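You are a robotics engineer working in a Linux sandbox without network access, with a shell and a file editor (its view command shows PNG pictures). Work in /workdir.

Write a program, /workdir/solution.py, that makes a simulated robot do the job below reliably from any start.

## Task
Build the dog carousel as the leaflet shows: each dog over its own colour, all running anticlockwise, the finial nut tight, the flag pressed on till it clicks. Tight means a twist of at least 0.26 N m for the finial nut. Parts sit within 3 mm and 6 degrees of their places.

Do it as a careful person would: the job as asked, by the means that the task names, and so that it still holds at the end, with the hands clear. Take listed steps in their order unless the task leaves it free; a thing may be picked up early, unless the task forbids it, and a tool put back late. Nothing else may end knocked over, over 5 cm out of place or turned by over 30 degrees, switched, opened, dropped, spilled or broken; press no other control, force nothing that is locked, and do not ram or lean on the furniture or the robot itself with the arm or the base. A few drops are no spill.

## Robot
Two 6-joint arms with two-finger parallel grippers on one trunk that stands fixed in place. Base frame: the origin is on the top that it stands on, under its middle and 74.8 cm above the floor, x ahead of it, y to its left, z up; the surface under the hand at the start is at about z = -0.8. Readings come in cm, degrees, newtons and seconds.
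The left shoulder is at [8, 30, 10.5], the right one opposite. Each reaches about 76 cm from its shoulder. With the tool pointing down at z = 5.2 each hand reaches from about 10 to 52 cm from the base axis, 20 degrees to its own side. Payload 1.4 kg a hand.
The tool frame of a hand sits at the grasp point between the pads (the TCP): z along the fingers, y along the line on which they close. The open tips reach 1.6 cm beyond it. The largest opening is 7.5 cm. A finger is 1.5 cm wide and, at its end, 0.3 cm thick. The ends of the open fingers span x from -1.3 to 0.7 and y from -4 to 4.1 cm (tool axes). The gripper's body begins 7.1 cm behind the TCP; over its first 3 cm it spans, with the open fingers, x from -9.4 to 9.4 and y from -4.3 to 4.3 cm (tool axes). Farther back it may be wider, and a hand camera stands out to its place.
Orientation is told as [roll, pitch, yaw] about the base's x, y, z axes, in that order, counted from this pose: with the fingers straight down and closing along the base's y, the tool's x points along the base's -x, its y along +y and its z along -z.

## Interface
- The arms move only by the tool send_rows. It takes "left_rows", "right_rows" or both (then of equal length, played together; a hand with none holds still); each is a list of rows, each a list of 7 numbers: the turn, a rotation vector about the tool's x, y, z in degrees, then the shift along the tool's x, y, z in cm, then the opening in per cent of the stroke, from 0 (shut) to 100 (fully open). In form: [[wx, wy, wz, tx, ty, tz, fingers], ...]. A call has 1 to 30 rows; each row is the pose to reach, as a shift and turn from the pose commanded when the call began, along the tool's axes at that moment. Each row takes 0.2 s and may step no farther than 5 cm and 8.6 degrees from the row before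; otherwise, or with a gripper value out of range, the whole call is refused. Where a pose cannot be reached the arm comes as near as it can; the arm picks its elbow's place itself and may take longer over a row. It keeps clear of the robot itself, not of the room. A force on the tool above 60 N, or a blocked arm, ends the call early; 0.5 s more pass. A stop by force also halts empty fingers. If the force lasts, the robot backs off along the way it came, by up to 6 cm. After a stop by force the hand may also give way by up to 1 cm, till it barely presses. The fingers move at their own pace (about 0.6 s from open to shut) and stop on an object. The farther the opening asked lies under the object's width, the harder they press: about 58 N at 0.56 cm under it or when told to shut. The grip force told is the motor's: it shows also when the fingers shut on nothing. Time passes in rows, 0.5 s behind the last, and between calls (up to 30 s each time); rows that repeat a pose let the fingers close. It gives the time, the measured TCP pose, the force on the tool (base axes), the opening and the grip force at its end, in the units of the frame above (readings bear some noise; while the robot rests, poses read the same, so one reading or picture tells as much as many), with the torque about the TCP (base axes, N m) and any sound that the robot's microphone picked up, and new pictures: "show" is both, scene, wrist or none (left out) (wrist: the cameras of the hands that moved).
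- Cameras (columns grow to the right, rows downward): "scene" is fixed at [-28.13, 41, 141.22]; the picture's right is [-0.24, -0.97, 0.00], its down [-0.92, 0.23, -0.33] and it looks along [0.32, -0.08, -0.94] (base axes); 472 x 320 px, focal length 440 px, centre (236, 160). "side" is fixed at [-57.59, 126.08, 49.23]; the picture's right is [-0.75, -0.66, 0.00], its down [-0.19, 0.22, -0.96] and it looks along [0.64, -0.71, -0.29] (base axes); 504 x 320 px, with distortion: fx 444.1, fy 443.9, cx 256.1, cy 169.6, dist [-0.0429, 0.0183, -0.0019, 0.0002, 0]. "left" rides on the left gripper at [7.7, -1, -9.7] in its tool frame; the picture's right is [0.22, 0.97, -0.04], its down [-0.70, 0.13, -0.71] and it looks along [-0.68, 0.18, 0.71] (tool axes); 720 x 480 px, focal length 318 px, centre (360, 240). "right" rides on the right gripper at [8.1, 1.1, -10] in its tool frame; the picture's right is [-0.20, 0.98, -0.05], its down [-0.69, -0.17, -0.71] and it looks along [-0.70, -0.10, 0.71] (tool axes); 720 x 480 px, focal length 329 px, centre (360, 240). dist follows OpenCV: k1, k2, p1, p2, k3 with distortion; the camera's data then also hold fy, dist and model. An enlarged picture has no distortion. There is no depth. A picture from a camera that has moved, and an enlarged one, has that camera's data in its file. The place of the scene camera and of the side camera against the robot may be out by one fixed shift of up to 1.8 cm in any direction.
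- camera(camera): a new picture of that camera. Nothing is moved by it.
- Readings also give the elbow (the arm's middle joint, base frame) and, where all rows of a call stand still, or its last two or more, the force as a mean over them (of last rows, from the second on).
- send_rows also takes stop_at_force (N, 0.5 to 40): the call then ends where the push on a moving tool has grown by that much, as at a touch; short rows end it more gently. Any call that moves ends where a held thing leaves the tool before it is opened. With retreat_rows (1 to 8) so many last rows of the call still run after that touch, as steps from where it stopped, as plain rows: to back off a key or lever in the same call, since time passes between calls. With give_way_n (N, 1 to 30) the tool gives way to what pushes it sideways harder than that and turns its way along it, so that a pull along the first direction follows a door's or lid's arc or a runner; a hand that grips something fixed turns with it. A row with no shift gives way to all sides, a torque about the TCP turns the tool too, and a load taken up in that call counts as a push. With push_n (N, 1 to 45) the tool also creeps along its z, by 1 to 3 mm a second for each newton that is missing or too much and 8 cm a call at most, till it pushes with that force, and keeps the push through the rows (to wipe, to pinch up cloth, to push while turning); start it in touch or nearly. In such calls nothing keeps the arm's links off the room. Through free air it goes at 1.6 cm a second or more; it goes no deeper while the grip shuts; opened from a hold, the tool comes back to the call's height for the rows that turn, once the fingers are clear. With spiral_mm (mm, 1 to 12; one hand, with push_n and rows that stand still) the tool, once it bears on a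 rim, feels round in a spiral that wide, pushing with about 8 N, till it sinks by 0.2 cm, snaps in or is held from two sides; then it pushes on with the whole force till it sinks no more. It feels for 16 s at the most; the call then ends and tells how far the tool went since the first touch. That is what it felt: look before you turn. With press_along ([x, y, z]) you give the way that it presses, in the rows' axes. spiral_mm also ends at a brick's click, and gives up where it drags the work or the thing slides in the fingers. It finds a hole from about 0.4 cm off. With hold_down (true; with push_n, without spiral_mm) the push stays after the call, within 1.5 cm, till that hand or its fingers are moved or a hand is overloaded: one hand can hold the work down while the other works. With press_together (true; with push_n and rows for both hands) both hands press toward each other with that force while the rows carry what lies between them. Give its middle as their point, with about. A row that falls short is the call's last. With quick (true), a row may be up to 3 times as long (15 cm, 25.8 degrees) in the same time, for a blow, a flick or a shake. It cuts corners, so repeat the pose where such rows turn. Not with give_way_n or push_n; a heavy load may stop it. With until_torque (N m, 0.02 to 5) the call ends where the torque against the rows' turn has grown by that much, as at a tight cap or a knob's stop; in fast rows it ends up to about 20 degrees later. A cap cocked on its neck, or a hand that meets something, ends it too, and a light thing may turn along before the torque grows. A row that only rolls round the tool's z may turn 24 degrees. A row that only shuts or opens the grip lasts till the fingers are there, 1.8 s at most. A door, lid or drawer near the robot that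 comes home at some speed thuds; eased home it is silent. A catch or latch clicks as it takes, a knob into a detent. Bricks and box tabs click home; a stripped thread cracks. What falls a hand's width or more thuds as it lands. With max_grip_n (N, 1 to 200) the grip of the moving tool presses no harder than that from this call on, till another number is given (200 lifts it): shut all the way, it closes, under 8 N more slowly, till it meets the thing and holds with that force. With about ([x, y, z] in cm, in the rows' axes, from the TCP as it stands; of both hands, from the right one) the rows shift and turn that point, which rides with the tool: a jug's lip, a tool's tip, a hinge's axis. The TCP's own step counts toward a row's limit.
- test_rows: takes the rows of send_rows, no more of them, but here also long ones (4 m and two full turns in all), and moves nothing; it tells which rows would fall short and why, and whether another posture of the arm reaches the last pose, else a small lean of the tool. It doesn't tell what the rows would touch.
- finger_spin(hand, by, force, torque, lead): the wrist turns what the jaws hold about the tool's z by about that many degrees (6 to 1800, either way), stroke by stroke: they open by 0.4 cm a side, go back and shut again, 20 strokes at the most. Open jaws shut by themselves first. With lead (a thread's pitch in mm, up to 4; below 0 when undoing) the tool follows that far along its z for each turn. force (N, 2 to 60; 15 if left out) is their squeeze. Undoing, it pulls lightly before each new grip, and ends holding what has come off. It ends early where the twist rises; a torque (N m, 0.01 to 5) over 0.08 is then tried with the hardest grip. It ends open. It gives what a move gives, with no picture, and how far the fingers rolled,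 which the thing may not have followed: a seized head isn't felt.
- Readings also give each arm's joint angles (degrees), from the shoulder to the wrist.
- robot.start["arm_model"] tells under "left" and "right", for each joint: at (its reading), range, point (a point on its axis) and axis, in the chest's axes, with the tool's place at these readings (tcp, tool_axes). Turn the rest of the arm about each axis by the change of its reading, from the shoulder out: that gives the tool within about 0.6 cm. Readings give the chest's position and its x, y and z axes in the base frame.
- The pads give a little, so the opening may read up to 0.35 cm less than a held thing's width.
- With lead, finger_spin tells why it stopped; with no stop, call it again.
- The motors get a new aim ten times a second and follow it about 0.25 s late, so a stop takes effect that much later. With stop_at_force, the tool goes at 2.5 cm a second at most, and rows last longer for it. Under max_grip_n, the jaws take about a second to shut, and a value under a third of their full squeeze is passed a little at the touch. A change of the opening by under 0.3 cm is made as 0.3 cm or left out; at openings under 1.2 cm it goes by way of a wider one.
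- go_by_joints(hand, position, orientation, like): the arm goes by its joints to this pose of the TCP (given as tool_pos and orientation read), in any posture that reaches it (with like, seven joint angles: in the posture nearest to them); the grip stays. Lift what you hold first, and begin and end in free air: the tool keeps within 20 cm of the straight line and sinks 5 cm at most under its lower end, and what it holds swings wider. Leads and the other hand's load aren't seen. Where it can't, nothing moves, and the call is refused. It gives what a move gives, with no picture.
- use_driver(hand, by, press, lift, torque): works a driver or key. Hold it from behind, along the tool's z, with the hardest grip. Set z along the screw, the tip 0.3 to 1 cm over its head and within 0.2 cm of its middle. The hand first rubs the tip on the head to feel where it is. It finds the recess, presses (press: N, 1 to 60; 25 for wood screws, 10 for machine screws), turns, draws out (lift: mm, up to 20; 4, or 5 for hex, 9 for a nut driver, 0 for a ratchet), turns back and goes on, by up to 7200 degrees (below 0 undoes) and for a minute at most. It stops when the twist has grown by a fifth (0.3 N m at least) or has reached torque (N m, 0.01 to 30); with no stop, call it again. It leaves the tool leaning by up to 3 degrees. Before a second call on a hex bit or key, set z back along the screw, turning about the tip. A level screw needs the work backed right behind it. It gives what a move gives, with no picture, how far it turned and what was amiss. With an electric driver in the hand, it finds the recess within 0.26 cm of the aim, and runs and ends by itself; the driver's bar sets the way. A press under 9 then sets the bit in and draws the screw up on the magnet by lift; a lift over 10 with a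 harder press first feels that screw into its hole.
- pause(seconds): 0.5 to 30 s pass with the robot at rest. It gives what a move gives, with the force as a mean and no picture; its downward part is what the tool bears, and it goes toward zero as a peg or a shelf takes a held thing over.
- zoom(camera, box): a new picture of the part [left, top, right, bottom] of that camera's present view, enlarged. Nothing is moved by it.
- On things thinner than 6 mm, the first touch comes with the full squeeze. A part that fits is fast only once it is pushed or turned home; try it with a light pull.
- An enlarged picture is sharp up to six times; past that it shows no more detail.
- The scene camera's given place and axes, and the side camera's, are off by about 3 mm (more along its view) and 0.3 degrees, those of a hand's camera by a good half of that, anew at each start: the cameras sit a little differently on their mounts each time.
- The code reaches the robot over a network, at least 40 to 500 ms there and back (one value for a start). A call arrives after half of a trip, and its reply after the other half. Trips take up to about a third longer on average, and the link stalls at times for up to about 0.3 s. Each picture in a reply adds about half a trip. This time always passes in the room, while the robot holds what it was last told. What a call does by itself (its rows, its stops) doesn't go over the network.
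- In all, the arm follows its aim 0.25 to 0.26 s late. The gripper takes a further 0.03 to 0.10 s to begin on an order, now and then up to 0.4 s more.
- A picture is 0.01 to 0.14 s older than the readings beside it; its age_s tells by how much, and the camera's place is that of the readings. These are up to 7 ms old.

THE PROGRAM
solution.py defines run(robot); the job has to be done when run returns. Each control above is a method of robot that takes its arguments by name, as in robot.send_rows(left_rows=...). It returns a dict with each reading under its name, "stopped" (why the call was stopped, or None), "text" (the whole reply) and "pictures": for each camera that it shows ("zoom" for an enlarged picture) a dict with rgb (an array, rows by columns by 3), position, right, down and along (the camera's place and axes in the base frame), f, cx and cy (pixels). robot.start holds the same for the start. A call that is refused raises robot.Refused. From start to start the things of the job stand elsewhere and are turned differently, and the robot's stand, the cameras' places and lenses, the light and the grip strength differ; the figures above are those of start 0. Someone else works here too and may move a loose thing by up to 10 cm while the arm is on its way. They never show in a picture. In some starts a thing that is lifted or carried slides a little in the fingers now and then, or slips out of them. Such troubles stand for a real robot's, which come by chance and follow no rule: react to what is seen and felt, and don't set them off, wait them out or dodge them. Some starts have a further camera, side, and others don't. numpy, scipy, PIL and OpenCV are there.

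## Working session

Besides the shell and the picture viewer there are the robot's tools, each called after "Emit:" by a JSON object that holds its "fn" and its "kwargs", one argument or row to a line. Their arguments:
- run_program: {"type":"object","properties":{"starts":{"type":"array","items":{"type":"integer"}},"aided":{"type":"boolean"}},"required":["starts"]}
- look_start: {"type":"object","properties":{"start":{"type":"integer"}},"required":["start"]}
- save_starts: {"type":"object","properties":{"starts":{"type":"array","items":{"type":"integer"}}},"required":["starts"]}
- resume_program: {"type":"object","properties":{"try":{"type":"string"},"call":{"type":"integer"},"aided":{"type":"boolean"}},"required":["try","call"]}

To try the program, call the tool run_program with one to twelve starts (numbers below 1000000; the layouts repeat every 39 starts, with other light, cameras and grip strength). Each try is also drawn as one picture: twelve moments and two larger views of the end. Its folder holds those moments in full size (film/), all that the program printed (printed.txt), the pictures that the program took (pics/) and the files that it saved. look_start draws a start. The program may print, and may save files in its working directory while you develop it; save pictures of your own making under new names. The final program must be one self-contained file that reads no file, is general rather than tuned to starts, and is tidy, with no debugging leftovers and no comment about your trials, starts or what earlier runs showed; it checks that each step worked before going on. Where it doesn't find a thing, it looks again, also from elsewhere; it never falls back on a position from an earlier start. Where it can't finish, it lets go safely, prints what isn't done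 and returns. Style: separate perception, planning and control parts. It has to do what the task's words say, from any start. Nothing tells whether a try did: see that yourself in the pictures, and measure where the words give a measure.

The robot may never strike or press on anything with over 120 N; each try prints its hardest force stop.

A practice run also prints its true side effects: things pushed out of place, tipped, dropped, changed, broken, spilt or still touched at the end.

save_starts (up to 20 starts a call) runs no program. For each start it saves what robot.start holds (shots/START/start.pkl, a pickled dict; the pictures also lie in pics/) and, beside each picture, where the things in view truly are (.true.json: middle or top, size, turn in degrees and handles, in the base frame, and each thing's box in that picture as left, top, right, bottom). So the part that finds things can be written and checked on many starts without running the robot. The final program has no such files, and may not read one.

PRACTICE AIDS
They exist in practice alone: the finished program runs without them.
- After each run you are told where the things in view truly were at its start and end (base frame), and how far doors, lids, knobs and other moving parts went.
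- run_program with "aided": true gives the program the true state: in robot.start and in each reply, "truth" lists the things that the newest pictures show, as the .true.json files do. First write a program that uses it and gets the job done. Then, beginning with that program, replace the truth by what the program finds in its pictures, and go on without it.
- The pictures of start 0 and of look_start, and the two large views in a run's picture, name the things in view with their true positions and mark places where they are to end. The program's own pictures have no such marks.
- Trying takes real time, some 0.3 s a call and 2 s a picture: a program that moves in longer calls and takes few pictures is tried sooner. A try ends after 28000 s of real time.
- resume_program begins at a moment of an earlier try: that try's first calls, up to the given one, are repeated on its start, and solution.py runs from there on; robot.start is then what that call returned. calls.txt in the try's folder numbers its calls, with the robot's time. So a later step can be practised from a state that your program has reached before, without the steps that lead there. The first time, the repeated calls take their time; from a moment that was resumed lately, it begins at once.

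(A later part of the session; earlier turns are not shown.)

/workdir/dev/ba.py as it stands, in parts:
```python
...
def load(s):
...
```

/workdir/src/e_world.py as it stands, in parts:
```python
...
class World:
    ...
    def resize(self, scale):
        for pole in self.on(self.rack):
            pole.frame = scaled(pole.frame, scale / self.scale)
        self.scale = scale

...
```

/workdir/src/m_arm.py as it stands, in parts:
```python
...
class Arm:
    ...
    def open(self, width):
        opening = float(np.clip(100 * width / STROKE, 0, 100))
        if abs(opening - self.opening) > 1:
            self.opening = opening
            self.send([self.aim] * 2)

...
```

```bash
cd /workdir; grep -n -m1 "TROUBLE" runs/043_start45/log.txt; n=$(grep -n -m1 "TROUBLE" runs/043_start45/log.txt | cut -d: -f1); sed -n "$((n-22)),$((n+30))p" runs/043_start45/log.txt | cut -c1-170; ls runs/043_start45 | grep "^[ks]" | head -40 | tr '\n' ' '
```

```text
139:[359 868s c137] !! TROUBLE something has been moved
[302 719s c118] == ADVANCE pole rack
[302 720s c119] plan pole [23.66 32.43  0.94]y105t0.3 left w0.7 lean16 q[ -8. -19. 124.  65.  89.  -6.] drop0.0 c1.0 
[302 721s c119]   out [0. 0. 1.] [0.8 1.5]
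[307 732s c120]   _refit rack 0.38 n253 g1 p1 d[ 0.    0.   -0.13 -0.08  0.08  0.  ] hand[ 0.02 -0.02  0.13]
[307 732s c120]   inspect pole 0.72 n106 g1 p1 d[-0.15  0.38  0.    0.   -0.01 -0.02] hand[0.1  0.   0.17]
[310 738s c120]   _refit rack 0.36 n478 g1 p1 d[ 0.    0.    0.09 -0.08 -0.05  0.  ] hand[0.02 0.01 0.02]
[310 738s c121]   inspect pole 0.85 n96 g1 p1 d[ 0.05  0.1  -0.    0.    0.01 -0.01] hand[0.01 0.   0.04]
[315 743s c121]   shut 0.61 22.2
[319 758s c121]   watcher (array([ 17., -22., 116.,  80.,  37., -71.]), array([ -9.04, -30.94,  16.62]))
[321 761s c122]   register deck 0.70 n752 g1 p1 d[0. 0. 0. 0. 0. 0.] hand[0.36 0.08 0.25]
[321 762s c122]   measure pole 0.85 n298 g1 p2 d[ 0.15 -0.01 -0.    0.03  0.04 -0.07] deck 393/440[0.07 0.05 0.  ] hand[-0.1   0.01 -0.18]
[327 772s c123]   register deck 0.73 n730 g1 p1 d[0. 0. 0. 0. 0. 0.] hand[0.4  0.06 0.26]
[327 775s c124]   measure pole 0.83 n292 g1 p2 d[-0.04 -0.01  0.    0.   -0.01 -0.  ] deck 394/440[0.11 0.01 0.  ] hand[-0.06  0.   -0.18]
[348 812s c124]   lower 17 calls, short -0.14 F[ 2.2 -3.   4.7]
[352 822s c124]   lower 4 calls, short 0.25 F[-2.3  2.4 -1.1]
[356 828s c125]   register deck 0.60 n921 g1 p1 d[0. 0. 0. 0. 0. 0.] hand[0.41 0.09 0.25]
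[356 832s c126]   _refit deck 0.60 n1308 g1 p2 d[ 0.    0.   -0.14  0.   -0.01  0.  ] hand[ 0.04  0.01 -0.22]
[356 832s c126]   inspect pole 0.80 n290 g1 p2 d[ 1.48 -1.48  0.    0.    0.   -0.05] seat[44.96 -0.05]
[356 840s c130] == ADVANCE pole deck
[356 858s c136] == ADVANCE pole rack
[356 859s c137] plan pole [22.47 36.11  0.9 ]y105 left w0.7 lean10 q[-18. -13. 124.  65.  91.  -1.] drop0.0 c0.5 
[359 868s c137] !! LOSE rack check sure
[359 868s c137] !! TROUBLE something has been moved
[359 874s c141] == ADVANCE pole rack
[371 887s c142]   find rack [23.05 28.79  0.4 ]y168
[378 898s c143]   _refit rack 0.25 n1305 g1 p2 d[ 0.    0.   -0.75  0.09 -0.2   0.  ] hand[0.1  0.15 0.09]
[378 902s c144]   inspect pole 0.03 n256 g1 p2 d[ 0.47  0.07  0.    0.01 -0.01 -0.08] hand[-0.    0.22  0.07]
[378 903s c144]   inspect pole 0.83 n363 g1 p2 d[-0.03 -0.47 -0.   -0.02 -0.08  0.04] hand[-0.09  0.14  0.12]
[378 907s c146]   inspect pole 0.04 n331 g1 p2 d[-1.09  0.79 -0.    0.02  0.   -0.19] hand[-0.12  0.14  0.13]
[378 910s c146]   _refit rack 0.27 n1284 g1 p2 d[ 0.    0.    1.31  0.22 -0.02  0.  ] hand[0.05 0.08 0.14]
[378 910s c146] !! LOSE rack confirm 
[378 911s c147]   find rack None
[390 923s c148]   find rack [23.22 29.08  0.4 ]y171
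[396 932s c149]   _refit rack 0.18 n1511 g1 p2 d[ 0.    0.    0.43  0.02 -0.05  0.  ] hand[ 0.04  0.06 -0.07]
[396 935s c150]   inspect pole 0.01 n470 g1 p2 d[-0.88  0.25  0.    0.02  0.02 -0.07] hand[ 0.08 -0.02 -0.04]
[396 936s c151]   inspect pole 0.71 n360 g1 p2 d[ 0.17  0.24  0.   -0.07 -0.13  0.06] hand[-0.04 -0.19 -0.03]
[396 938s c152]   inspect pole 0.00 n365 g1 p2 d[ 0.16 -0.02  0.   -0.    0.    0.01] hand[-0.04 -0.19 -0.04]
[396 940s c153]   _refit rack 0.18 n1530 g1 p2 d[0.   0.   0.55 0.05 0.08 0.  ] hand[ 0.04 -0.02 -0.05]
[396 940s c153] !! LOSE rack confirm 
[396 941s c153]   find rack None
[408 956s c154]   find rack [18.65 26.88  0.4 ]y-18
[414 968s c155]   _refit rack 0.18 n1209 g1 p2 d[ 0.    0.   -0.17  0.13 -0.25  0.  ] hand[-0.12 -0.02 -0.1 ]
[414 973s c156]   inspect pole 0.05 n420 g1 p2 d[-1.47 -0.49  0.   -0.07  0.05 -0.18] hand[-0.19  0.23 -0.09]
[414 974s c157]   inspect pole 0.81 n222 g1 p2 d[ 0.59 -0.07  0.    0.15 -0.07  0.03] hand[ 0.    0.17 -0.1 ]
[414 977s c158]   inspect pole 0.04 n297 g1 p2 d[ 1.18  0.87  0.    0.01 -0.01 -0.08] hand[ 0.    0.17 -0.1 ]
[414 979s c158]   _refit rack 0.18 n1235 g1 p2 d[ 0.    0.   -2.03  0.11  0.01  0.  ] hand[-0.14 -0.22 -0.01]
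[414 979s c158] !! LOSE rack confirm 
[414 980s c159]   find rack None
[417 986s c160]   find rack None
[420 992s c160]   find rack None
[423 996s c161]   find rack None
[426 1003s c161]   find rack None
[429 1008s c162]   find rack None
k0094_foot.pk k0144_column.pk k0144_foot.pk k0210_column.pk k0210_pole.pk k0254_pole.pk k0302_pole.pk k0356_pole.pk k0359_pole.pk k0480_pole.pk k0592_pole.pk k0731_pole.pk k0897_pole.pk k1045_pole.pk k1167_pole.pk k1288_pole.pk k1411_pole.pk k1559_pole.pk k1686_pole.pk k1791_end.pk k1791_pole.pk s0098_aim.pk s0101_aim.pk s0110_sight.pk s0115_sight.pk s0148_aim.pk s0152_aim.pk s0164_sight.pk s0172_sight.pk s0214_aim.pk s0217_aim.pk s0225_sight.pk s0229_sight.pk s0257_aim.pk s0260_aim.pk s0267_sight.pk s0271_sight.pk s0306_aim.pk s0309_aim.pk s0319_sight.pk 
```

```bash
cd /workdir && sed -n '/^class Eyes/,$p' src/c_vision.py
```

```text
class Eyes:
    def __init__(self, robot, world, arms):
        self.robot, self.world, self.arms = robot, world, arms
        self.cameras = robot.start["pictures"]
        scene = self.cameras["scene"]
        self.overhead = Picture.told(scene)
        self.palettes = {"scene": Palette.from_whites(scene["rgb"]), **{arm.name: Palette() for arm in arms}}
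        self.table_colours = {arm.name: np.zeros((0, 3)) for arm in arms}
        self.album = []

    def scene(self, earlier=None):
        """A sharp picture from the scene camera and the mask of what the arms hide; earlier fills that in."""
        whole = self.robot.camera(camera="scene")["pictures"]["scene"]
        height, width = np.array(whole["rgb"].shape[:2]) / 3
        tiles = [self._zoom("scene", [x * width, y * height, (x + 1) * width, (y + 1) * height])
                 for x in range(3) for y in range(3)]
        picture = Picture(stitched(whole, tiles, 3), self.palettes["scene"], self.overhead)
        hidden = covered(picture, np.vstack([arm.spheres(ARM_BLUR) for arm in self.arms]))
        if earlier:
            other, other_hidden = earlier
            both, fill = ~hidden & ~other_hidden, hidden & ~other_hidden
            picture.rgb[fill] = other.rgb[fill] * np.median((picture.rgb[both] + 1) / (other.rgb[both] + 1), 0)
            hidden &= other_hidden
        return picture, hidden

    def hand(self, arm, around=None):
        """A picture from a hand camera, enlarged to show just the given points."""
        tool = arm.where()
        if around is None:
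            data = self.robot.camera(camera=arm.name)["pictures"][arm.name]
        else:
            data = self._enlarged(arm.name, tool @ arm.lens, around)
        screen = np.vstack([other.screen() for other in self.arms])
        return Picture(data, self.palettes[arm.name], tool @ arm.lens, [Link(tool[:3, 3], ARM_ERROR)], screen)

    def glance(self, parts):
        """A picture from the scene camera, enlarged to show just these things."""
        data = self._enlarged("scene", self.overhead, self.world.outline(*parts))
        screen = np.vstack([arm.screen(1.5) for arm in self.arms])
        link = Link(parts[0].where()[:3, 3], [0.1, 0.1, 0.1, 0.15, 0.15, 0])
        return Picture(data, self.palettes["scene"], self.overhead, [link], screen)

    def _enlarged(self, camera, frame, points):
        whole, local = self.cameras[camera], place(inverse(frame), points)
        centre = np.array([whole["cx"], whole["cy"]], float)
        flat = np.clip(whole["f"] * local[:, :2] / np.maximum(local[:, 2:], 0.1) / centre, -1, 1)
        half = np.clip(np.ptp(flat, axis=0).max() / 2 + 0.03, 1 / 6, 0.99)
        middle = 1 + np.clip((flat.min(0) + flat.max(0)) / 2, half - 1, 1 - half)
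        return self._zoom(camera, [*(middle - half) * centre, *(middle + half) * centre])

    def _zoom(self, camera, box):
        return self.robot.zoom(camera=camera, box=[float(v) for v in box])["pictures"]["zoom"]

    def figures(self, links):
        """Figures of all known parts. links maps parts and arms to their links; what they move is fitted."""
        return {part: Figure(part.kind, part.where(), self.world.scale, links.get(part.parent, []) + links.get(part, []),
                             part in links or part.parent in links)
                for part in self.world.all() if part.known()}

    def lay_out(self, picture, hidden):
        """Finds the deck, the table's colour, the leaflets, the loose parts and what else lies about."""
        world = self.world
        deck = Search(picture, world.table, (5, -40), (65, 85), hidden).deck(world.scale, 0.03)
        if deck is None:
            return False
        world.deck.put(deck.now())
        world.resize(deck.size())
        middle = deck.now()[:3, 3]
        before = middle + [r * heading(a) for r in range(9, 24, 2) for a in range(90, 271, 6)]
        colours = picture.sample(picture.project(before)[0][None])[0]
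        picture.palette.table = np.median(colours[np.argsort(hue_of(colours)[1])[len(colours) // 4:]], 0)
        search = self.search(picture, hidden)
        world.fixtures, unseen = search.leaflets(middle)
        self.find(search)
        world.clutter = [search.clutter(), *unseen]
        world.area = cv2.convexHull(np.float32([part.where()[:2, 3] + 4 * heading(a)[:2]
                                                for part in world.things() for a in range(0, 360, 45)]))[:, 0]
        return True

    def search(self, picture, hidden=None):
        middle = self.world.deck.where()[:2, 3] if self.world.area is None else self.world.area.mean(0)
        if hidden is None:
            hidden = covered(picture, np.vstack([arm.screen(0) for arm in self.arms]))
        search = Search(picture, self.world.table, middle - [55, 60], middle + [35, 60], hidden)
        search.walls = self.world.fixtures
        return search

    def find(self, search):
        """Looks for the things whose places are unknown: on the table, and on the deck if they were over it."""
        world = self.world
        search.take(self.figures({}).values())
        for part in [part for kind in SEARCH_ORDER for part in world.all(kind) if part.frame is None]:
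            if part is world.deck:
                figure = self._find_deck(search)
            elif part is world.rack:
                holes = [pole.frame[:3, 3] / world.scale for pole in world.on(part)]
                figure = holes and search.rack(world.scale, np.array(holes))
            else:
                fell = part.last is not None and part.last[2, 3] > world.table + DECK_TOP
                levels = world.table + world.scale * np.array([0, DECK_TOP][:1 + fell])
                figure = next(filter(None, (search.part(part.kind, world.scale, level, part.mistaken, part.last)
                                            for level in levels)), None)
            if figure:
                part.put(figure.now())
                search.take(f for f in self.figures({part: []}).values() if f.fitted)

    def _find_deck(self, search):
        world = self.world
        lids = world.built("roof") or world.built("ceiling")
        if not lids:
            return search.deck(world.scale, 0)
        lid = search.part(lids[0].kind, world.scale, world.table + lids[0].frame[2, 3])
        return lid and Figure("deck", pose([*lid.now()[:2, 3], world.table], world.deck.last[:3, :3]), world.scale)

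    def check(self, picture, parts):
        """Forgets the places of those things that a picture should show but does not. Tells whether all are there."""
        gone = False
        for part in [part for part in parts if part is not self.world.rack or self.world.on(part)]:
            figures = self.figures({part: [sliding(part.kind, part.where(), self.world.scale, 2, 0.2)]}).values()
            fit = Fit([picture], list(figures))
            fit.set_state(0 * fit.state())
            fit.refine((4, 2.5))
            if sum(figure.expected for figure in figures) > 25 and support_of(figures) < 0.6 * SEEN:
                part.lose()
                gone = True
        return not gone

    def calibrate(self, calibration):
        """Takes one look with a hand camera at the known things, and learns from it where the hand truly is."""
        arm = calibration.arm
        tool, slope = calibration.expected(arm.joints)
        picture = self.hand(arm)
        picture.frame, picture.links = tool @ arm.lens, [Link(tool[:3, 3], np.linalg.cholesky(1.5 * calibration.doubt(slope)))]
        self._balance(arm, picture)
        figures = list(self.figures({part: [] for part in self.world.on(None) if part is not self.world.rack}).values())
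        Fit([picture], figures).explore(5, 1500).refine((10, 6, 4))
        tool, loose = moved(tool, picture.links), 10 * ARM_ERROR
        picture.rest([Link(tool[:3, 3], loose)])
        fit = Fit([picture], figures).refine((4, 3, 2.5))
        but_one = sorted(figures, key=lambda figure: figure.expected - figure.found)[:-1]
        if not any(sum(figure.found for figure in some) >= 80 and support_of(some) > least
                   for some, least in ((figures, 0.5), (but_one, CLEARLY_SEEN))):
            return False
        calibration.update(arm.joints, moved(tool, picture.links), fit.information / np.outer(loose, loose))
        picture.rest([])
        self.album.append(picture)
        return True

    def _balance(self, arm, picture):
        """Sets a hand camera's colour balance so that the table looks as it does to the scene camera."""
        clutter, table = self.world.clutter[0], self.palettes["scene"].table
        pixels, depth = picture.project(clutter.plan.point(np.argwhere(clutter.apart > 3)[::7], self.world.table))
        raw = picture.sample(pixels[None])[0][picture.shows(pixels) & (depth > 3)] / picture.palette.gain
        raw = raw[(raw.max(1) > 0.55 * picture.level) & (raw.max(1) < 250)]
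        seen = self.table_colours[arm.name] = np.vstack([self.table_colours[arm.name], raw / raw.sum(1, keepdims=True)])
        if len(seen) > 20:
            palette = self.palettes[arm.name] = Palette(table / np.median(seen, 0), table)
            picture.rgb, picture.palette = picture.rgb * palette.gain / picture.palette.gain, palette

    def adopt(self, calibration):
        """Takes over the camera shift and the true scale that a calibration has found."""
        factor, pivot = 1 / (1 + calibration.state[12]), calibration.pivot

        def true(frame):
            return shifted(frame, (factor - 1) * (frame[:3, 3] - pivot))

        calibration.arm.lens = shifted(calibration.arm.lens, calibration.state[9:12])
        self.overhead = true(self.overhead)
        self.world.resize(self.world.scale * factor)
        for item in self.album + [part for part in self.world.on(None) if part.known()]:
            item.frame = true(item.frame)

    def review(self):
        """Makes the loose parts' poses exact with the pictures of the calibration, which show them from many sides."""
        for part in self.world.on(None):
            views = [(p, *p.project(part.where()[:3, 3])) for p in self.album if part.known()]
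            near = sorted((view for view in views if view[0].shows(view[1], 25) and view[2] > 5), key=lambda v: v[2])
            if near:
                self.identify(part, [view[0] for view in near[:5]])
        self.album = []

    def identify(self, part, pictures):
        """Settles from near views whether a thing on the table is the part, and how it lies."""
        frame, scale = part.where(), self.world.scale
        guesses = self._headings(part)
        support = self._refit(part, guesses, pictures, 0.25)
        if part in self.world.parts and (support < 0.55 or frame[2, 2] < 0.95):
            spot = pictures[0].project(place(frame, middle_of(part.kind) * scale))[0]
            on_deck = self.world.outline(part)[:, 2].min() > self.world.table + DECK_TOP / 2
            level = self.world.table + on_deck * DECK_TOP * scale
            guesses = [part.where()] + [g for _, g in self.search(pictures[0]).guesses(part.kind, scale, [spot], level)[:4]]
            support = self._refit(part, guesses, pictures, 0.25)
        if part is self.world.rack and [pole for pole in self.world.on(part) if self.inspect(pole, pictures)]:
            support = self._refit(part, [part.where()], pictures, 0.25)
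        part.sure = support > SEEN

    def locate(self, part, pictures, doubt=0.4):
        """The pose of a part in terms of the arm that took the first picture, or None if it is not where it was."""
        base = part.parent or part
        if self._refit(base, [base.where()], pictures, doubt) < SEEN:
            if len(pictures) > 1:
                return self.locate(part, pictures[:1], doubt)
            base.lose()
            return None
        if part.parent and not self.inspect(part, pictures):
            part.sure = False
            return None
        return inverse(pictures[0].links[0].motion()) @ part.where()

    def inspect(self, part, pictures, guesses=()):
        """Measures how a part sits on the deck or in the rack. Tells whether it was seen."""
        links = functools.partial(self._play, part)
        support, figures = self._fit(part, [part.where(), *guesses], pictures, links, 1)
        if support > SEEN:
            self._take_over(figures, links(part.where()))
        return support > SEEN

    def gauge(self, dogs, pictures):
        """Fits the mounted dogs, their poles and the cameras together."""
        links = {part: links for dog in dogs for part, links in self._play(dog, dog.where()).items()}
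        for picture in pictures:
            picture.rest([Link(self.world.deck.where()[:3, 3], VIEW_ERROR)])
        figures = self.figures(links)
        Fit(pictures, list(figures.values())).refine()
        self._take_over(figures, links)

    def orient(self, dogs, pictures):
        """Finds by the colours of the mounted dogs whether the deck has turned far."""
        deck, angles, score = self.world.deck, np.arange(-180, 180, 3), 0.0
        for dog, picture in itertools.product(dogs, pictures):
            body = place(dog.frame, np.linspace([-1.5, 0, 1.5], [1.5, 0, 1.5], 9) * self.world.scale)
            pixels = picture.project(np.array([place(deck.where() @ spin(angle), body) for angle in angles]))[0]
            like = picture.palette.likeness(PAINT[dog.kind], *picture.colours(picture.sample(pixels)))
            score = score + (like * picture.shows(pixels)).mean(1) ** 2
        deck.put(deck.where() @ spin(angles[score.argmax()] * (abs(angles[score.argmax()]) > 6)))

    def register(self, picture, spread):
        """Corrects a picture's camera pose by the deck, leaving it this spread. Tells whether it shows the deck."""
        deck, pivot = self.world.deck, picture.links[0].pivot
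        picture.links = [Link(deck.where()[:3, 3], VIEW_ERROR)]
        shown = self._fit(deck, [deck.where()], [picture], lambda _: {deck: []}, 5)[0] > SEEN
        picture.frame, picture.links = picture.now() if shown else picture.frame, [Link(pivot, spread)]
        return shown

    def measure(self, part, pictures, doubt):
        """Fits the held part and the deck together. Gives the motion from there to the arm's terms, or None."""
        world, arm, carrier = self.world, part.parent, self.world.carrier(part.kind)

        def links(_):
            return {carrier: self._play(carrier, carrier.where())[carrier], arm: pictures[0].links,
                    world.deck: [sliding("deck", world.deck.where(), world.scale, 1.5 * doubt, 0.15 * doubt)],
                    part: [Link.along(arm.where() @ pose(PAD), doubt * GRIP_PLAY)]}

        support, figures = self._fit(part, self._headings(part)[:1 + (doubt > 1)], pictures, links, 3)
        whole = support_of([figures[thing] for thing in [world.deck, *world.built()]])
        if min(support, whole, 1.5 * figures[carrier].support()) < SEEN:
            return None
        to_arm = inverse(pictures[0].links[0].motion())
        part.put(to_arm @ figures[part].now(), arm)
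        self._take_over(figures, [world.deck, carrier])
        return to_arm

    def find_in_hand(self, part, pictures):
        """Fits by itself a held part that may have slid far in the fingers."""
        arm = part.parent

        def links(_):
            return {arm: pictures[0].links, part: [Link.along(arm.where() @ pose(PAD), GRIP_SLIDE)]}

        support, figures = self._fit(part, self._headings(part), pictures, links, 5)
        if support > SEEN:
            part.put(inverse(pictures[0].links[0].motion()) @ figures[part].now(), arm)

    def _play(self, part, frame):
        """The links for a part that sits on another. A dog leans with its pole."""
        links = {part.parent: [], part: [Link(frame[:3, 3], SEAT_PLAY.get(part.kind, SNUG))]}
        if part.kind in DOGS:
            pole = self.world.carrier(part.kind)
            links[pole] = self._play(pole, pole.where())[pole]
            links[part] = links[pole] + links[part]
        return links

    @staticmethod
    def _take_over(figures, parts):
        for part in parts:
            part.put(figures[part].now(), part.parent)

    def _headings(self, part):
        """The part's pose, and for a dog also the pose with head and tail exchanged."""
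        middle = middle_of(part.kind) * self.world.scale
        return [part.where()] + [part.where() @ turned_about(np.eye(4), middle, 180 * UP)] * (part.kind in DOGS)

    def _refit(self, part, guesses, pictures, doubt):
        """Fits a thing on the table anew. Gives the share of its edges that were found."""
        def links(frame):
            angle = 50 * doubt / max(SHAPES[part.kind][0][0].bound, 2.5)
            return {part: [sliding(part.kind, frame, self.world.scale, angle, doubt)]}

        support, figures = self._fit(part, guesses, pictures, links, 3)
        if support > SEEN:
            part.put(figures[part].now())
        return support

    def _fit(self, part, guesses, pictures, links, rounds):
        """Fits a part from several guesses of its pose. Gives the support and the figures of the best fit.

        Where the fit is poor it is tried anew without a search, then with one for the part alone, then with its hand.
        """
        results, frame = [], part.frame
        retries = [(guesses[0], 0, depth) for depth in range(1 + bool(part.parent) + bool(part.holder()))]
        for guess, roaming, depth in [(guess, rounds, 0) for guess in guesses] + retries:
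            if not roaming and max(result[0] for result in results) > CLEARLY_SEEN:
                break
            part.put(guess, part.parent)
            figures = self.figures(links(guess))
            fit = Fit(pictures, list(figures.values()))
            fit.set_state(0 * fit.state())
            fit.explore(roaming, 500).refine()
            if depth:
                fit.explore(4, 500 * depth, figures[part].links[-depth:]).refine()
            support = support_of([figures[thing] for thing in [part] + self.world.on(part)])
            results.append((support - 0.05 * (guess is not guesses[0]), figures, fit, fit.state()))
        support, figures, fit, state = max(results, key=lambda result: result[0])
        fit.set_state(state)
        part.frame = frame
        return support, figures
```

```bash
cd /workdir && sed -n '/def rack/,/^    def [a-q]/p' src/c_search.py; grep -n "^SEEN\|CLEARLY_SEEN =\|SEEN," src/*.py | head; sed -n '/^def support_of/,/^$/p' src/*.py; dev/lg runs/043_start45 '_refit rack' 60 | head -12; ls runs/043_start45 | grep "^o03[01]\|^o0378"; grep -n "^35[6-9]\|^36[0-9]" runs/043_start45/calls.txt | cut -c1-100 | head -5; ls runs/043_start45/pics | wc -l
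```

```text
def rack_figures(frame, scale, links, holes):
    poles = [Figure("pole", frame @ pose(hole * scale), scale, links) for hole in holes]
    return [Figure("rack", frame, scale, links)] + poles


def alike(name):
    """Bit mask of the paints that may be mistaken for this one."""
    def near(a, b):
    def rack(self, scale, holes):
        """The rack, found by the poles that stand in the given holes."""
        plan = Plan(self.picture, self.low, self.high, 0.2)
        white, gold = (plan.blurred(sum(plan.lay(layer, self.table + z * scale) for z in np.arange(4, 12.2, 0.45)),
                                    0.15) for layer in self._bands())
        pole = np.sqrt(white * np.sqrt(gold + 0.3) + 1e-6)
        angles = np.arange(0, 180 if len(holes) == len(RACK_HOLES) else 360, 4)
        scores = (sum(plan.fetched(pole, hole) for hole in place(spin(angle), holes * scale))
                  for angle in angles)
        racks = [rack_figures(frame, scale, [Link(frame[:3, 3], [0, 0, 2, 0.2, 0.2, 0])], holes)
                 for frame in plan.peaks(scores, angles, self.table, 12) if self._open(frame[:3, 3])][:4]
        for figures in racks:
            Fit([self.picture], figures + self.known).refine((4, 2.5))
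        best = max(racks, key=support_of, default=[])
        return best[0] if support_of(best) > 0.15 else None

    def part(self, kind, scale, level, shunned=(), last=None):
src/c_vision.py:16:SEEN, CLEARLY_SEEN = 0.33, 0.7  # shares of the edges of a thing that are found in a picture
def support_of(figures):
    return sum(figure.found for figure in figures) / max(sum(figure.expected for figure in figures), 8)

94 _refit rack .46 n3115 g1 p5 d[. . .06 -.07 -.09 .]
94 _refit rack .45 n3116 g1 p5 d[. . . . . .]
215 _refit rack .44 n510 g1 p1 d[. . -.13 .16 .16 .] hand[-.
218 _refit rack .46 n704 g1 p1 d[. . -.26 .08 -.01 .] hand[-
258 _refit rack .47 n483 g1 p1 d[. . .64 -.05 -.02 .] hand[.
261 _refit rack .60 n646 g1 p1 d[. . .19 -.15 -.08 .] hand[.
307 _refit rack .38 n253 g1 p1 d[. . -.13 -.08 .08 .] hand[.
310 _refit rack .36 n478 g1 p1 d[. . .09 -.08 -.05 .] hand[.
378 _refit rack .25 n1305 g1 p2 d[. . -.75 .09 -.2 .] hand[.
378 _refit rack .27 n1284 g1 p2 d[. . 1.31 .22 -.02 .] hand[
396 _refit rack .18 n1511 g1 p2 d[. . .43 .02 -.05 .] hand[.
396 _refit rack .18 n1530 g1 p2 d[. . .55 .05 .08 .] hand[.0
o0302_ins_pole_0.jpg
o0302_ins_pole_1.jpg
o0302_ref_deck_0.jpg
o0302_ref_deck_1.jpg
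o0302_reg_deck_0.jpg
o0307_ins_pole_0.jpg
o0307_ref_rack_0.jpg
o0310_ins_pole_0.jpg
o0310_ref_rack_0.jpg
o0378_ins_pole_0.jpg
o0378_ins_pole_1.jpg
o0378_ref_rack_0.jpg
o0378_ref_rack_1.jpg
356:356 736.2 s zoom
357:357 750.5 s send_rows
358:358 755.8 s send_rows
359:359 756.3 s zoom
360:360 765.0 s send_rows
1492
```

```bash
cd /workdir && sed -n '1,/def rack/p' src/c_search.py
```

```text
# ======================================================================================
# Perception: searching the table
# ======================================================================================

class Plan:
    """A grid over the table onto which a picture can be laid as seen from above."""

    def __init__(self, picture, low, high, cell):
        self.picture, self.low, self.cell = picture, np.array(low, float), cell
        self.shape = tuple(np.ceil((np.array(high) - self.low) / cell).astype(int))

    def lay(self, image, z):
        corners = np.float32([[0, 0], [0, 50], [50, 0], [50, 50]])
        pixels = self.picture.project(self.point(corners[:, ::-1], z))[0]
        warp = cv2.getPerspectiveTransform(corners, np.float32(pixels))
        return cv2.warpPerspective(np.float32(image), warp, self.shape[::-1], flags=cv2.WARP_INVERSE_MAP | 1)

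    def point(self, index, z):
        return np.insert(self.low + np.asarray(index, float) * self.cell, 2, z, axis=-1)

    def fetched(self, layer, offset):
        """The layer's values at a fixed offset from each cell."""
        shift = np.float32([[1, 0, -offset[1] / self.cell], [0, 1, -offset[0] / self.cell]])
        return cv2.warpAffine(layer, shift, self.shape[::-1], flags=cv2.INTER_NEAREST)

    def blurred(self, layer, width):
        return cv2.GaussianBlur(layer, (0, 0), width / self.cell)

    def peaks(self, scores, angles, z, count):
        """The best few separate poses, from one score layer for each angle."""
        best, angle = np.full(self.shape, -np.inf, np.float32), np.zeros(self.shape, np.float32)
        for score, own in zip(scores, angles):
            angle[score > best] = own
            best = np.maximum(best, score)
        for _ in range(count):
            at = np.unravel_index(best.argmax(), self.shape)
            yield pose(self.point(at, z)) @ spin(angle[at])
            cv2.circle(best, (int(at[1]), int(at[0])), int(3 / self.cell), -1e9, -1)


def disc(radius):
    return cv2.getStructuringElement(cv2.MORPH_ELLIPSE, (2 * int(radius) + 1,) * 2)


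def stitched(whole, tiles, factor):
    """The data of one large picture made of a camera's whole view and enlarged parts of it."""
    rgb = cv2.resize(np.float32(whole["rgb"]), None, fx=factor, fy=factor, interpolation=cv2.INTER_LINEAR)
    out = {**whole, "rgb": rgb, **{key: whole[key] * factor for key in ("f", "cx", "cy")}}
    for tile in tiles:
        k = out["f"] / tile["f"]
        x, y = (out[key] - 0.5 - k * (tile[key] - 0.5) for key in ("cx", "cy"))
        patch, warp = np.float32(tile["rgb"]), np.float32([[k, 0, x], [0, k, y]])
        under = cv2.warpAffine(rgb, warp, patch.shape[1::-1], flags=cv2.WARP_INVERSE_MAP)
        patch *= np.median((under[::4, ::4] + 1) / (patch[::4, ::4] + 1), (0, 1))
        cv2.warpAffine(patch, warp, rgb.shape[1::-1], rgb, borderMode=cv2.BORDER_TRANSPARENT)
    return out


def rack_figures(frame, scale, links, holes):
```

```bash
cd /workdir && python3 - <<'E'
import cv2,glob,numpy as np,pickle
d='runs/043_start45/'
L=pickle.load(open(d+'calls.pkl','rb'));P=[c[0] for c in L if c[1] in('camera','zoom')];F=sorted(glob.glob(d+'pics/*.png'),key=lambda f:int(f.split('/')[-1].split('_')[0]))
ims=[cv2.imread(d+f) for f in('o0310_ref_rack_0.jpg','o0378_ref_rack_0.jpg','o0378_ref_rack_1.jpg')]+[cv2.resize(cv2.imread(F[P.index(359)-len(P)]),(720,480))]
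cv2.imwrite('v/a.png',np.vstack([np.hstack(ims[:2]),np.hstack(ims[2:])]))
E
```

```text
(no output)
```

View /workdir/v/a.png

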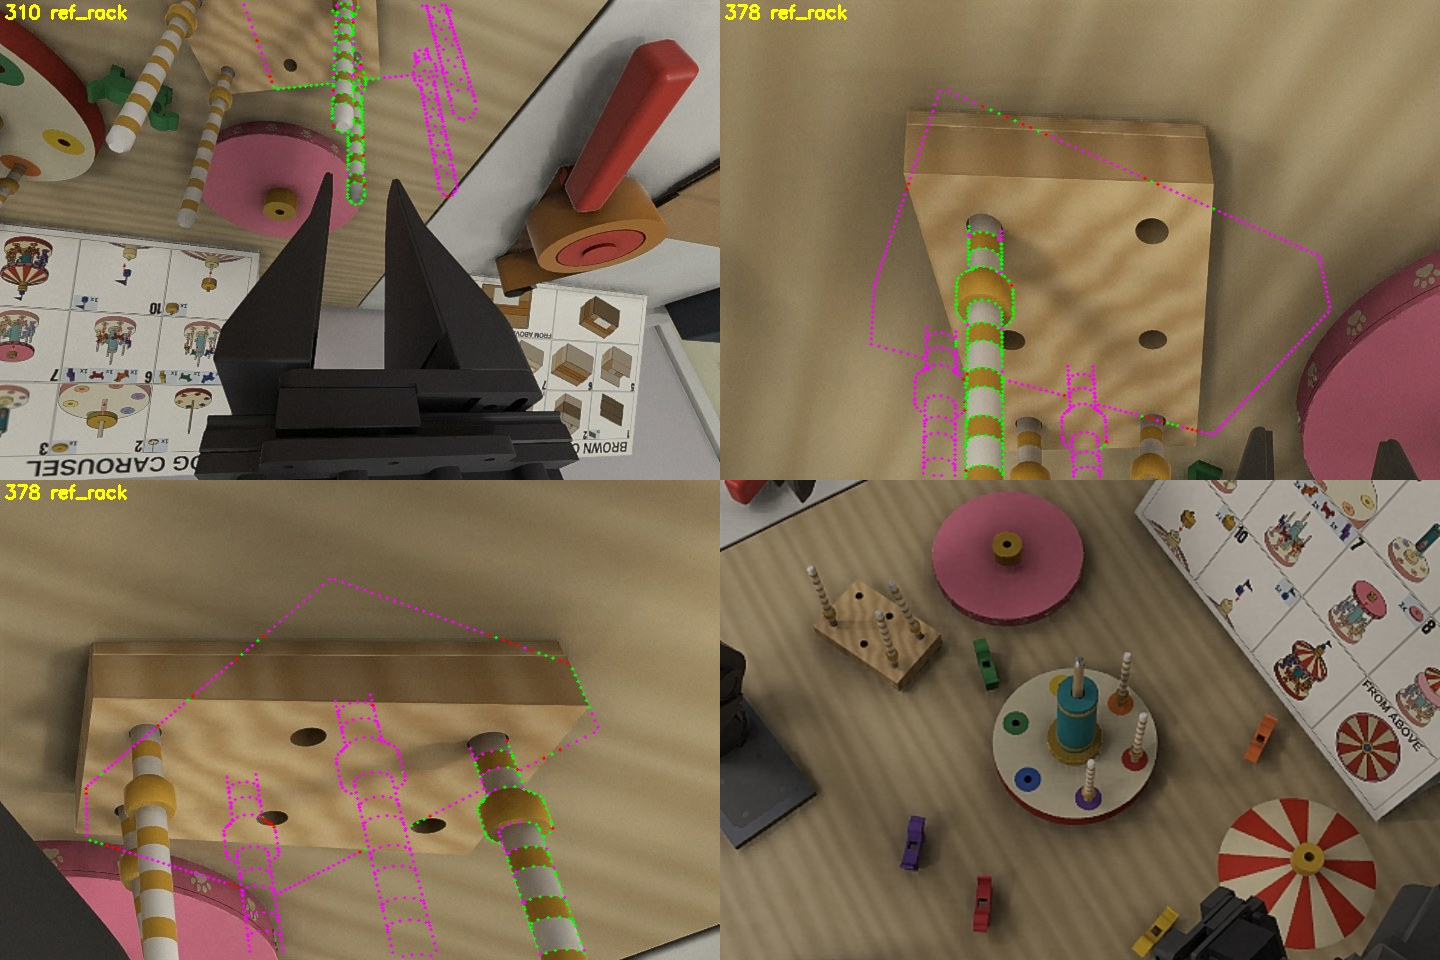

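```bash
cd /workdir && for d in runs/03[0-6]_* runs/04[23]*; do grep -m1 -h "_refit rack" $d/log.txt 2>/dev/null | awk '{printf "%s ", $6}'; done; echo; dev/lg runs/043_start45 '^.9[0-4] .*inspect pole' 60; ls runs/043_start45/*layout*; sed -n '/    def part(self/,$p' src/c_search.py | head -75; python3 -c "
import cv2,glob
im=cv2.imread(glob.glob('runs/043_start45/*layout*')[-1]);print(im.shape);cv2.imwrite('v/a.png',cv2.resize(im[100:620,330:1100],None,fx=1.5,fy=1.5))"
```

```text
0.69 0.78 0.69 0.74 0.72 0.72 0.68 0.70 0.75 0.71 0.70 0.69 0.73 0.73 0.71 0.72 0.77 0.73 0.37 0.69 0.09 0.61 0.71 0.37 0.71 0.70 0.62 0.73 0.69 0.72 0.47 0.63 0.72 0.77 0.73 0.61 0.76 0.53 0.78 0.78 0.61 0.75 0.60 0.77 0.46 0.84 0.74 0.68 0.69 0.61 0.71 0.81 
94 inspect pole .68 n481 g1 p5 d[.27 -.02 -. .02 .03 .04]
94 inspect pole .62 n528 g1 p5 d[.71 -.47 -. .03 .02 .03]
94 inspect pole .60 n519 g1 p5 d[.18 -.21 -. .02 .02 .03]
94 inspect pole .61 n514 g1 p5 d[. .03 -. .01 .02 .04]
94 inspect pole .01 n348 g1 p5 d[-.41 .83 -. . . .01]
94 inspect pole .02 n398 g1 p5 d[-.81 . -. -. . .02]
runs/043_start45/o0041_layout.jpg
    def part(self, kind, scale, level, shunned=(), last=None):
        """The loose part of this kind as a fitted figure, or None. It lies at level, most likely near last."""
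        spots = self._spots(kind, level, shunned)
        near = [spot for spot in spots if last is not None and norm(self.picture.on_level(spot, level)[:2] - last[:2, 3]) < 13]
        return self._best(kind, scale, near[:4], level) or self._best(kind, scale, spots[:6], level)

    def guesses(self, kind, scale, spots, level):
        """Scores and poses that the part may have at these pixels, the best first."""
        return sorted((guess for spot in spots for guess in self._guesses(kind, scale, spot, level)), key=lambda g: -g[0])

    def _best(self, kind, scale, spots, level):
        guesses = self.guesses(kind, scale, spots, level)
        best = None
        for score, frame in guesses[:5]:
            if score > max(0.2, guesses[0][0] - 0.2):
                figure = Figure(kind, frame, scale, [sliding(kind, frame, scale, 6, 0.3)])
                Fit([self.picture], [figure] + self.known).refine((5, 3, 2.5))
                figure.merit = score + figure.support()
                if figure.support() > 0.3 and figure.found > 10 and figure.merit > (best.merit if best else 0.95):
                    best = figure
        return best

    def _open(self, point):
        """Whether a point lies in the searched area with no leaflet before it."""
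        sight = point + unit(self.eye - point) * np.arange(0.0, 40.0)[:, None]
        return (((point[:2] > self.low) & (point[:2] < self.high)).all()
                and all(wall.distance(sight).min() > -0.5 for wall in self.walls))

    def _spots(self, kind, level, shunned):
        """Pixels in the middle of patches that have the part's colour and about its size."""
        shrink = min(1.0, 3.0 / self.sharpness)
        size = SHAPES[kind][0][0].bound * (1.8 if kind == "flag" else 1.0) * self.sharpness * shrink

        def blurred(layer, share):
            small = cv2.resize(layer, None, fx=shrink, fy=shrink, interpolation=cv2.INTER_AREA)
            return cv2.GaussianBlur(small, (0, 0), share * size)

        like = self.like(MAIN_PAINT[kind]) ** 2
        if kind == "pole":
            white, gold = (cv2.GaussianBlur(layer, (0, 0), 0.5 * self.sharpness) for layer in self._bands())
            like = np.sqrt(white * (gold + 0.01))
        answer = blurred(like, 0.45) - blurred(like, 1.0)
        rows, columns = np.nonzero((answer == cv2.dilate(answer, disc(size / 2))) & (answer > 0.1 * answer.max()))
        spots = (np.stack([columns, rows], 1)[np.argsort(-answer[rows, columns])[:60]] + 0.5) / shrink
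        return [spot for spot, point in zip(spots, self.picture.on_level(spots, level + 1.0))
                if self._open(point) and all(norm(point[:2] - other[:2, 3]) > 2.5 for other in shunned)]

    def _guesses(self, kind, scale, spot, level):
        """Scores and poses of the part's likeness laid over a spot, for every way that it may lie."""
        bound = np.linalg.norm(outline_points(kind) - middle_of(kind), axis=1).max()
        half, free = (30, 18) if kind == "pole" else (20, 10)
        step = 1.4 * bound * self.picture.f / self.picture.project(self.picture.on_level(spot, level))[1] / half
        grid = np.float32(spot + step * np.stack(np.mgrid[-half - free:half + free + 1,
                                                          -half - free:half + free + 1][::-1], -1))
        taken = cv2.remap(np.float32(self.taken), grid, None, cv2.INTER_NEAREST).astype(int)
        window = functools.cache(lambda name: cv2.remap(self.likeness(name), grid, None, 1) * (taken & alike(name) == 0))
        rays = self.picture.rays(grid[free:-free, free:-free]).reshape(-1, 3)

        def amount(name, mask):
            return cv2.matchTemplate(window(name), np.float32(mask), cv2.TM_CCORR)

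        for rest in rests(kind):
            height = level + place(rest, middle_of(kind))[2] * scale
            doubt = 0.0 if rest[2, 2] > 0.95 or kind in ("flag", "pole") else 0.12 if rest[2, 2] > -0.5 else 0.25
            found = []
            for angle in [0] if is_round(kind, rest) else range(0, 360, 4 if kind == "pole" else 15):
                frame = pose([*self.picture.on_level(spot, height)[:2], level]) @ spin(angle) @ scaled(rest, scale)
                paints = cast([Figure(kind, frame, scale)], self.eye, rays)[1].reshape(2 * half + 1, -1)
                body = np.uint8(paints != NOTHING)
                ring = cv2.dilate(body, disc(6)) - cv2.dilate(body, disc(1))
                score = sum(amount(list(PAINTS)[p], paints == p) for p in np.unique(paints[body > 0])) / body.sum()
                score -= amount(MAIN_PAINT[kind], ring) / math.sqrt(ring.sum() * body.sum()) + doubt
                y, x = np.unravel_index(score.argmax(), score.shape)
                shift = self.picture.on_level(grid[y + half, x + half], height) - self.picture.on_level(spot, height)
                found.append((float(score[y, x]), shifted(frame, shift)))
(960, 1416, 3)
```

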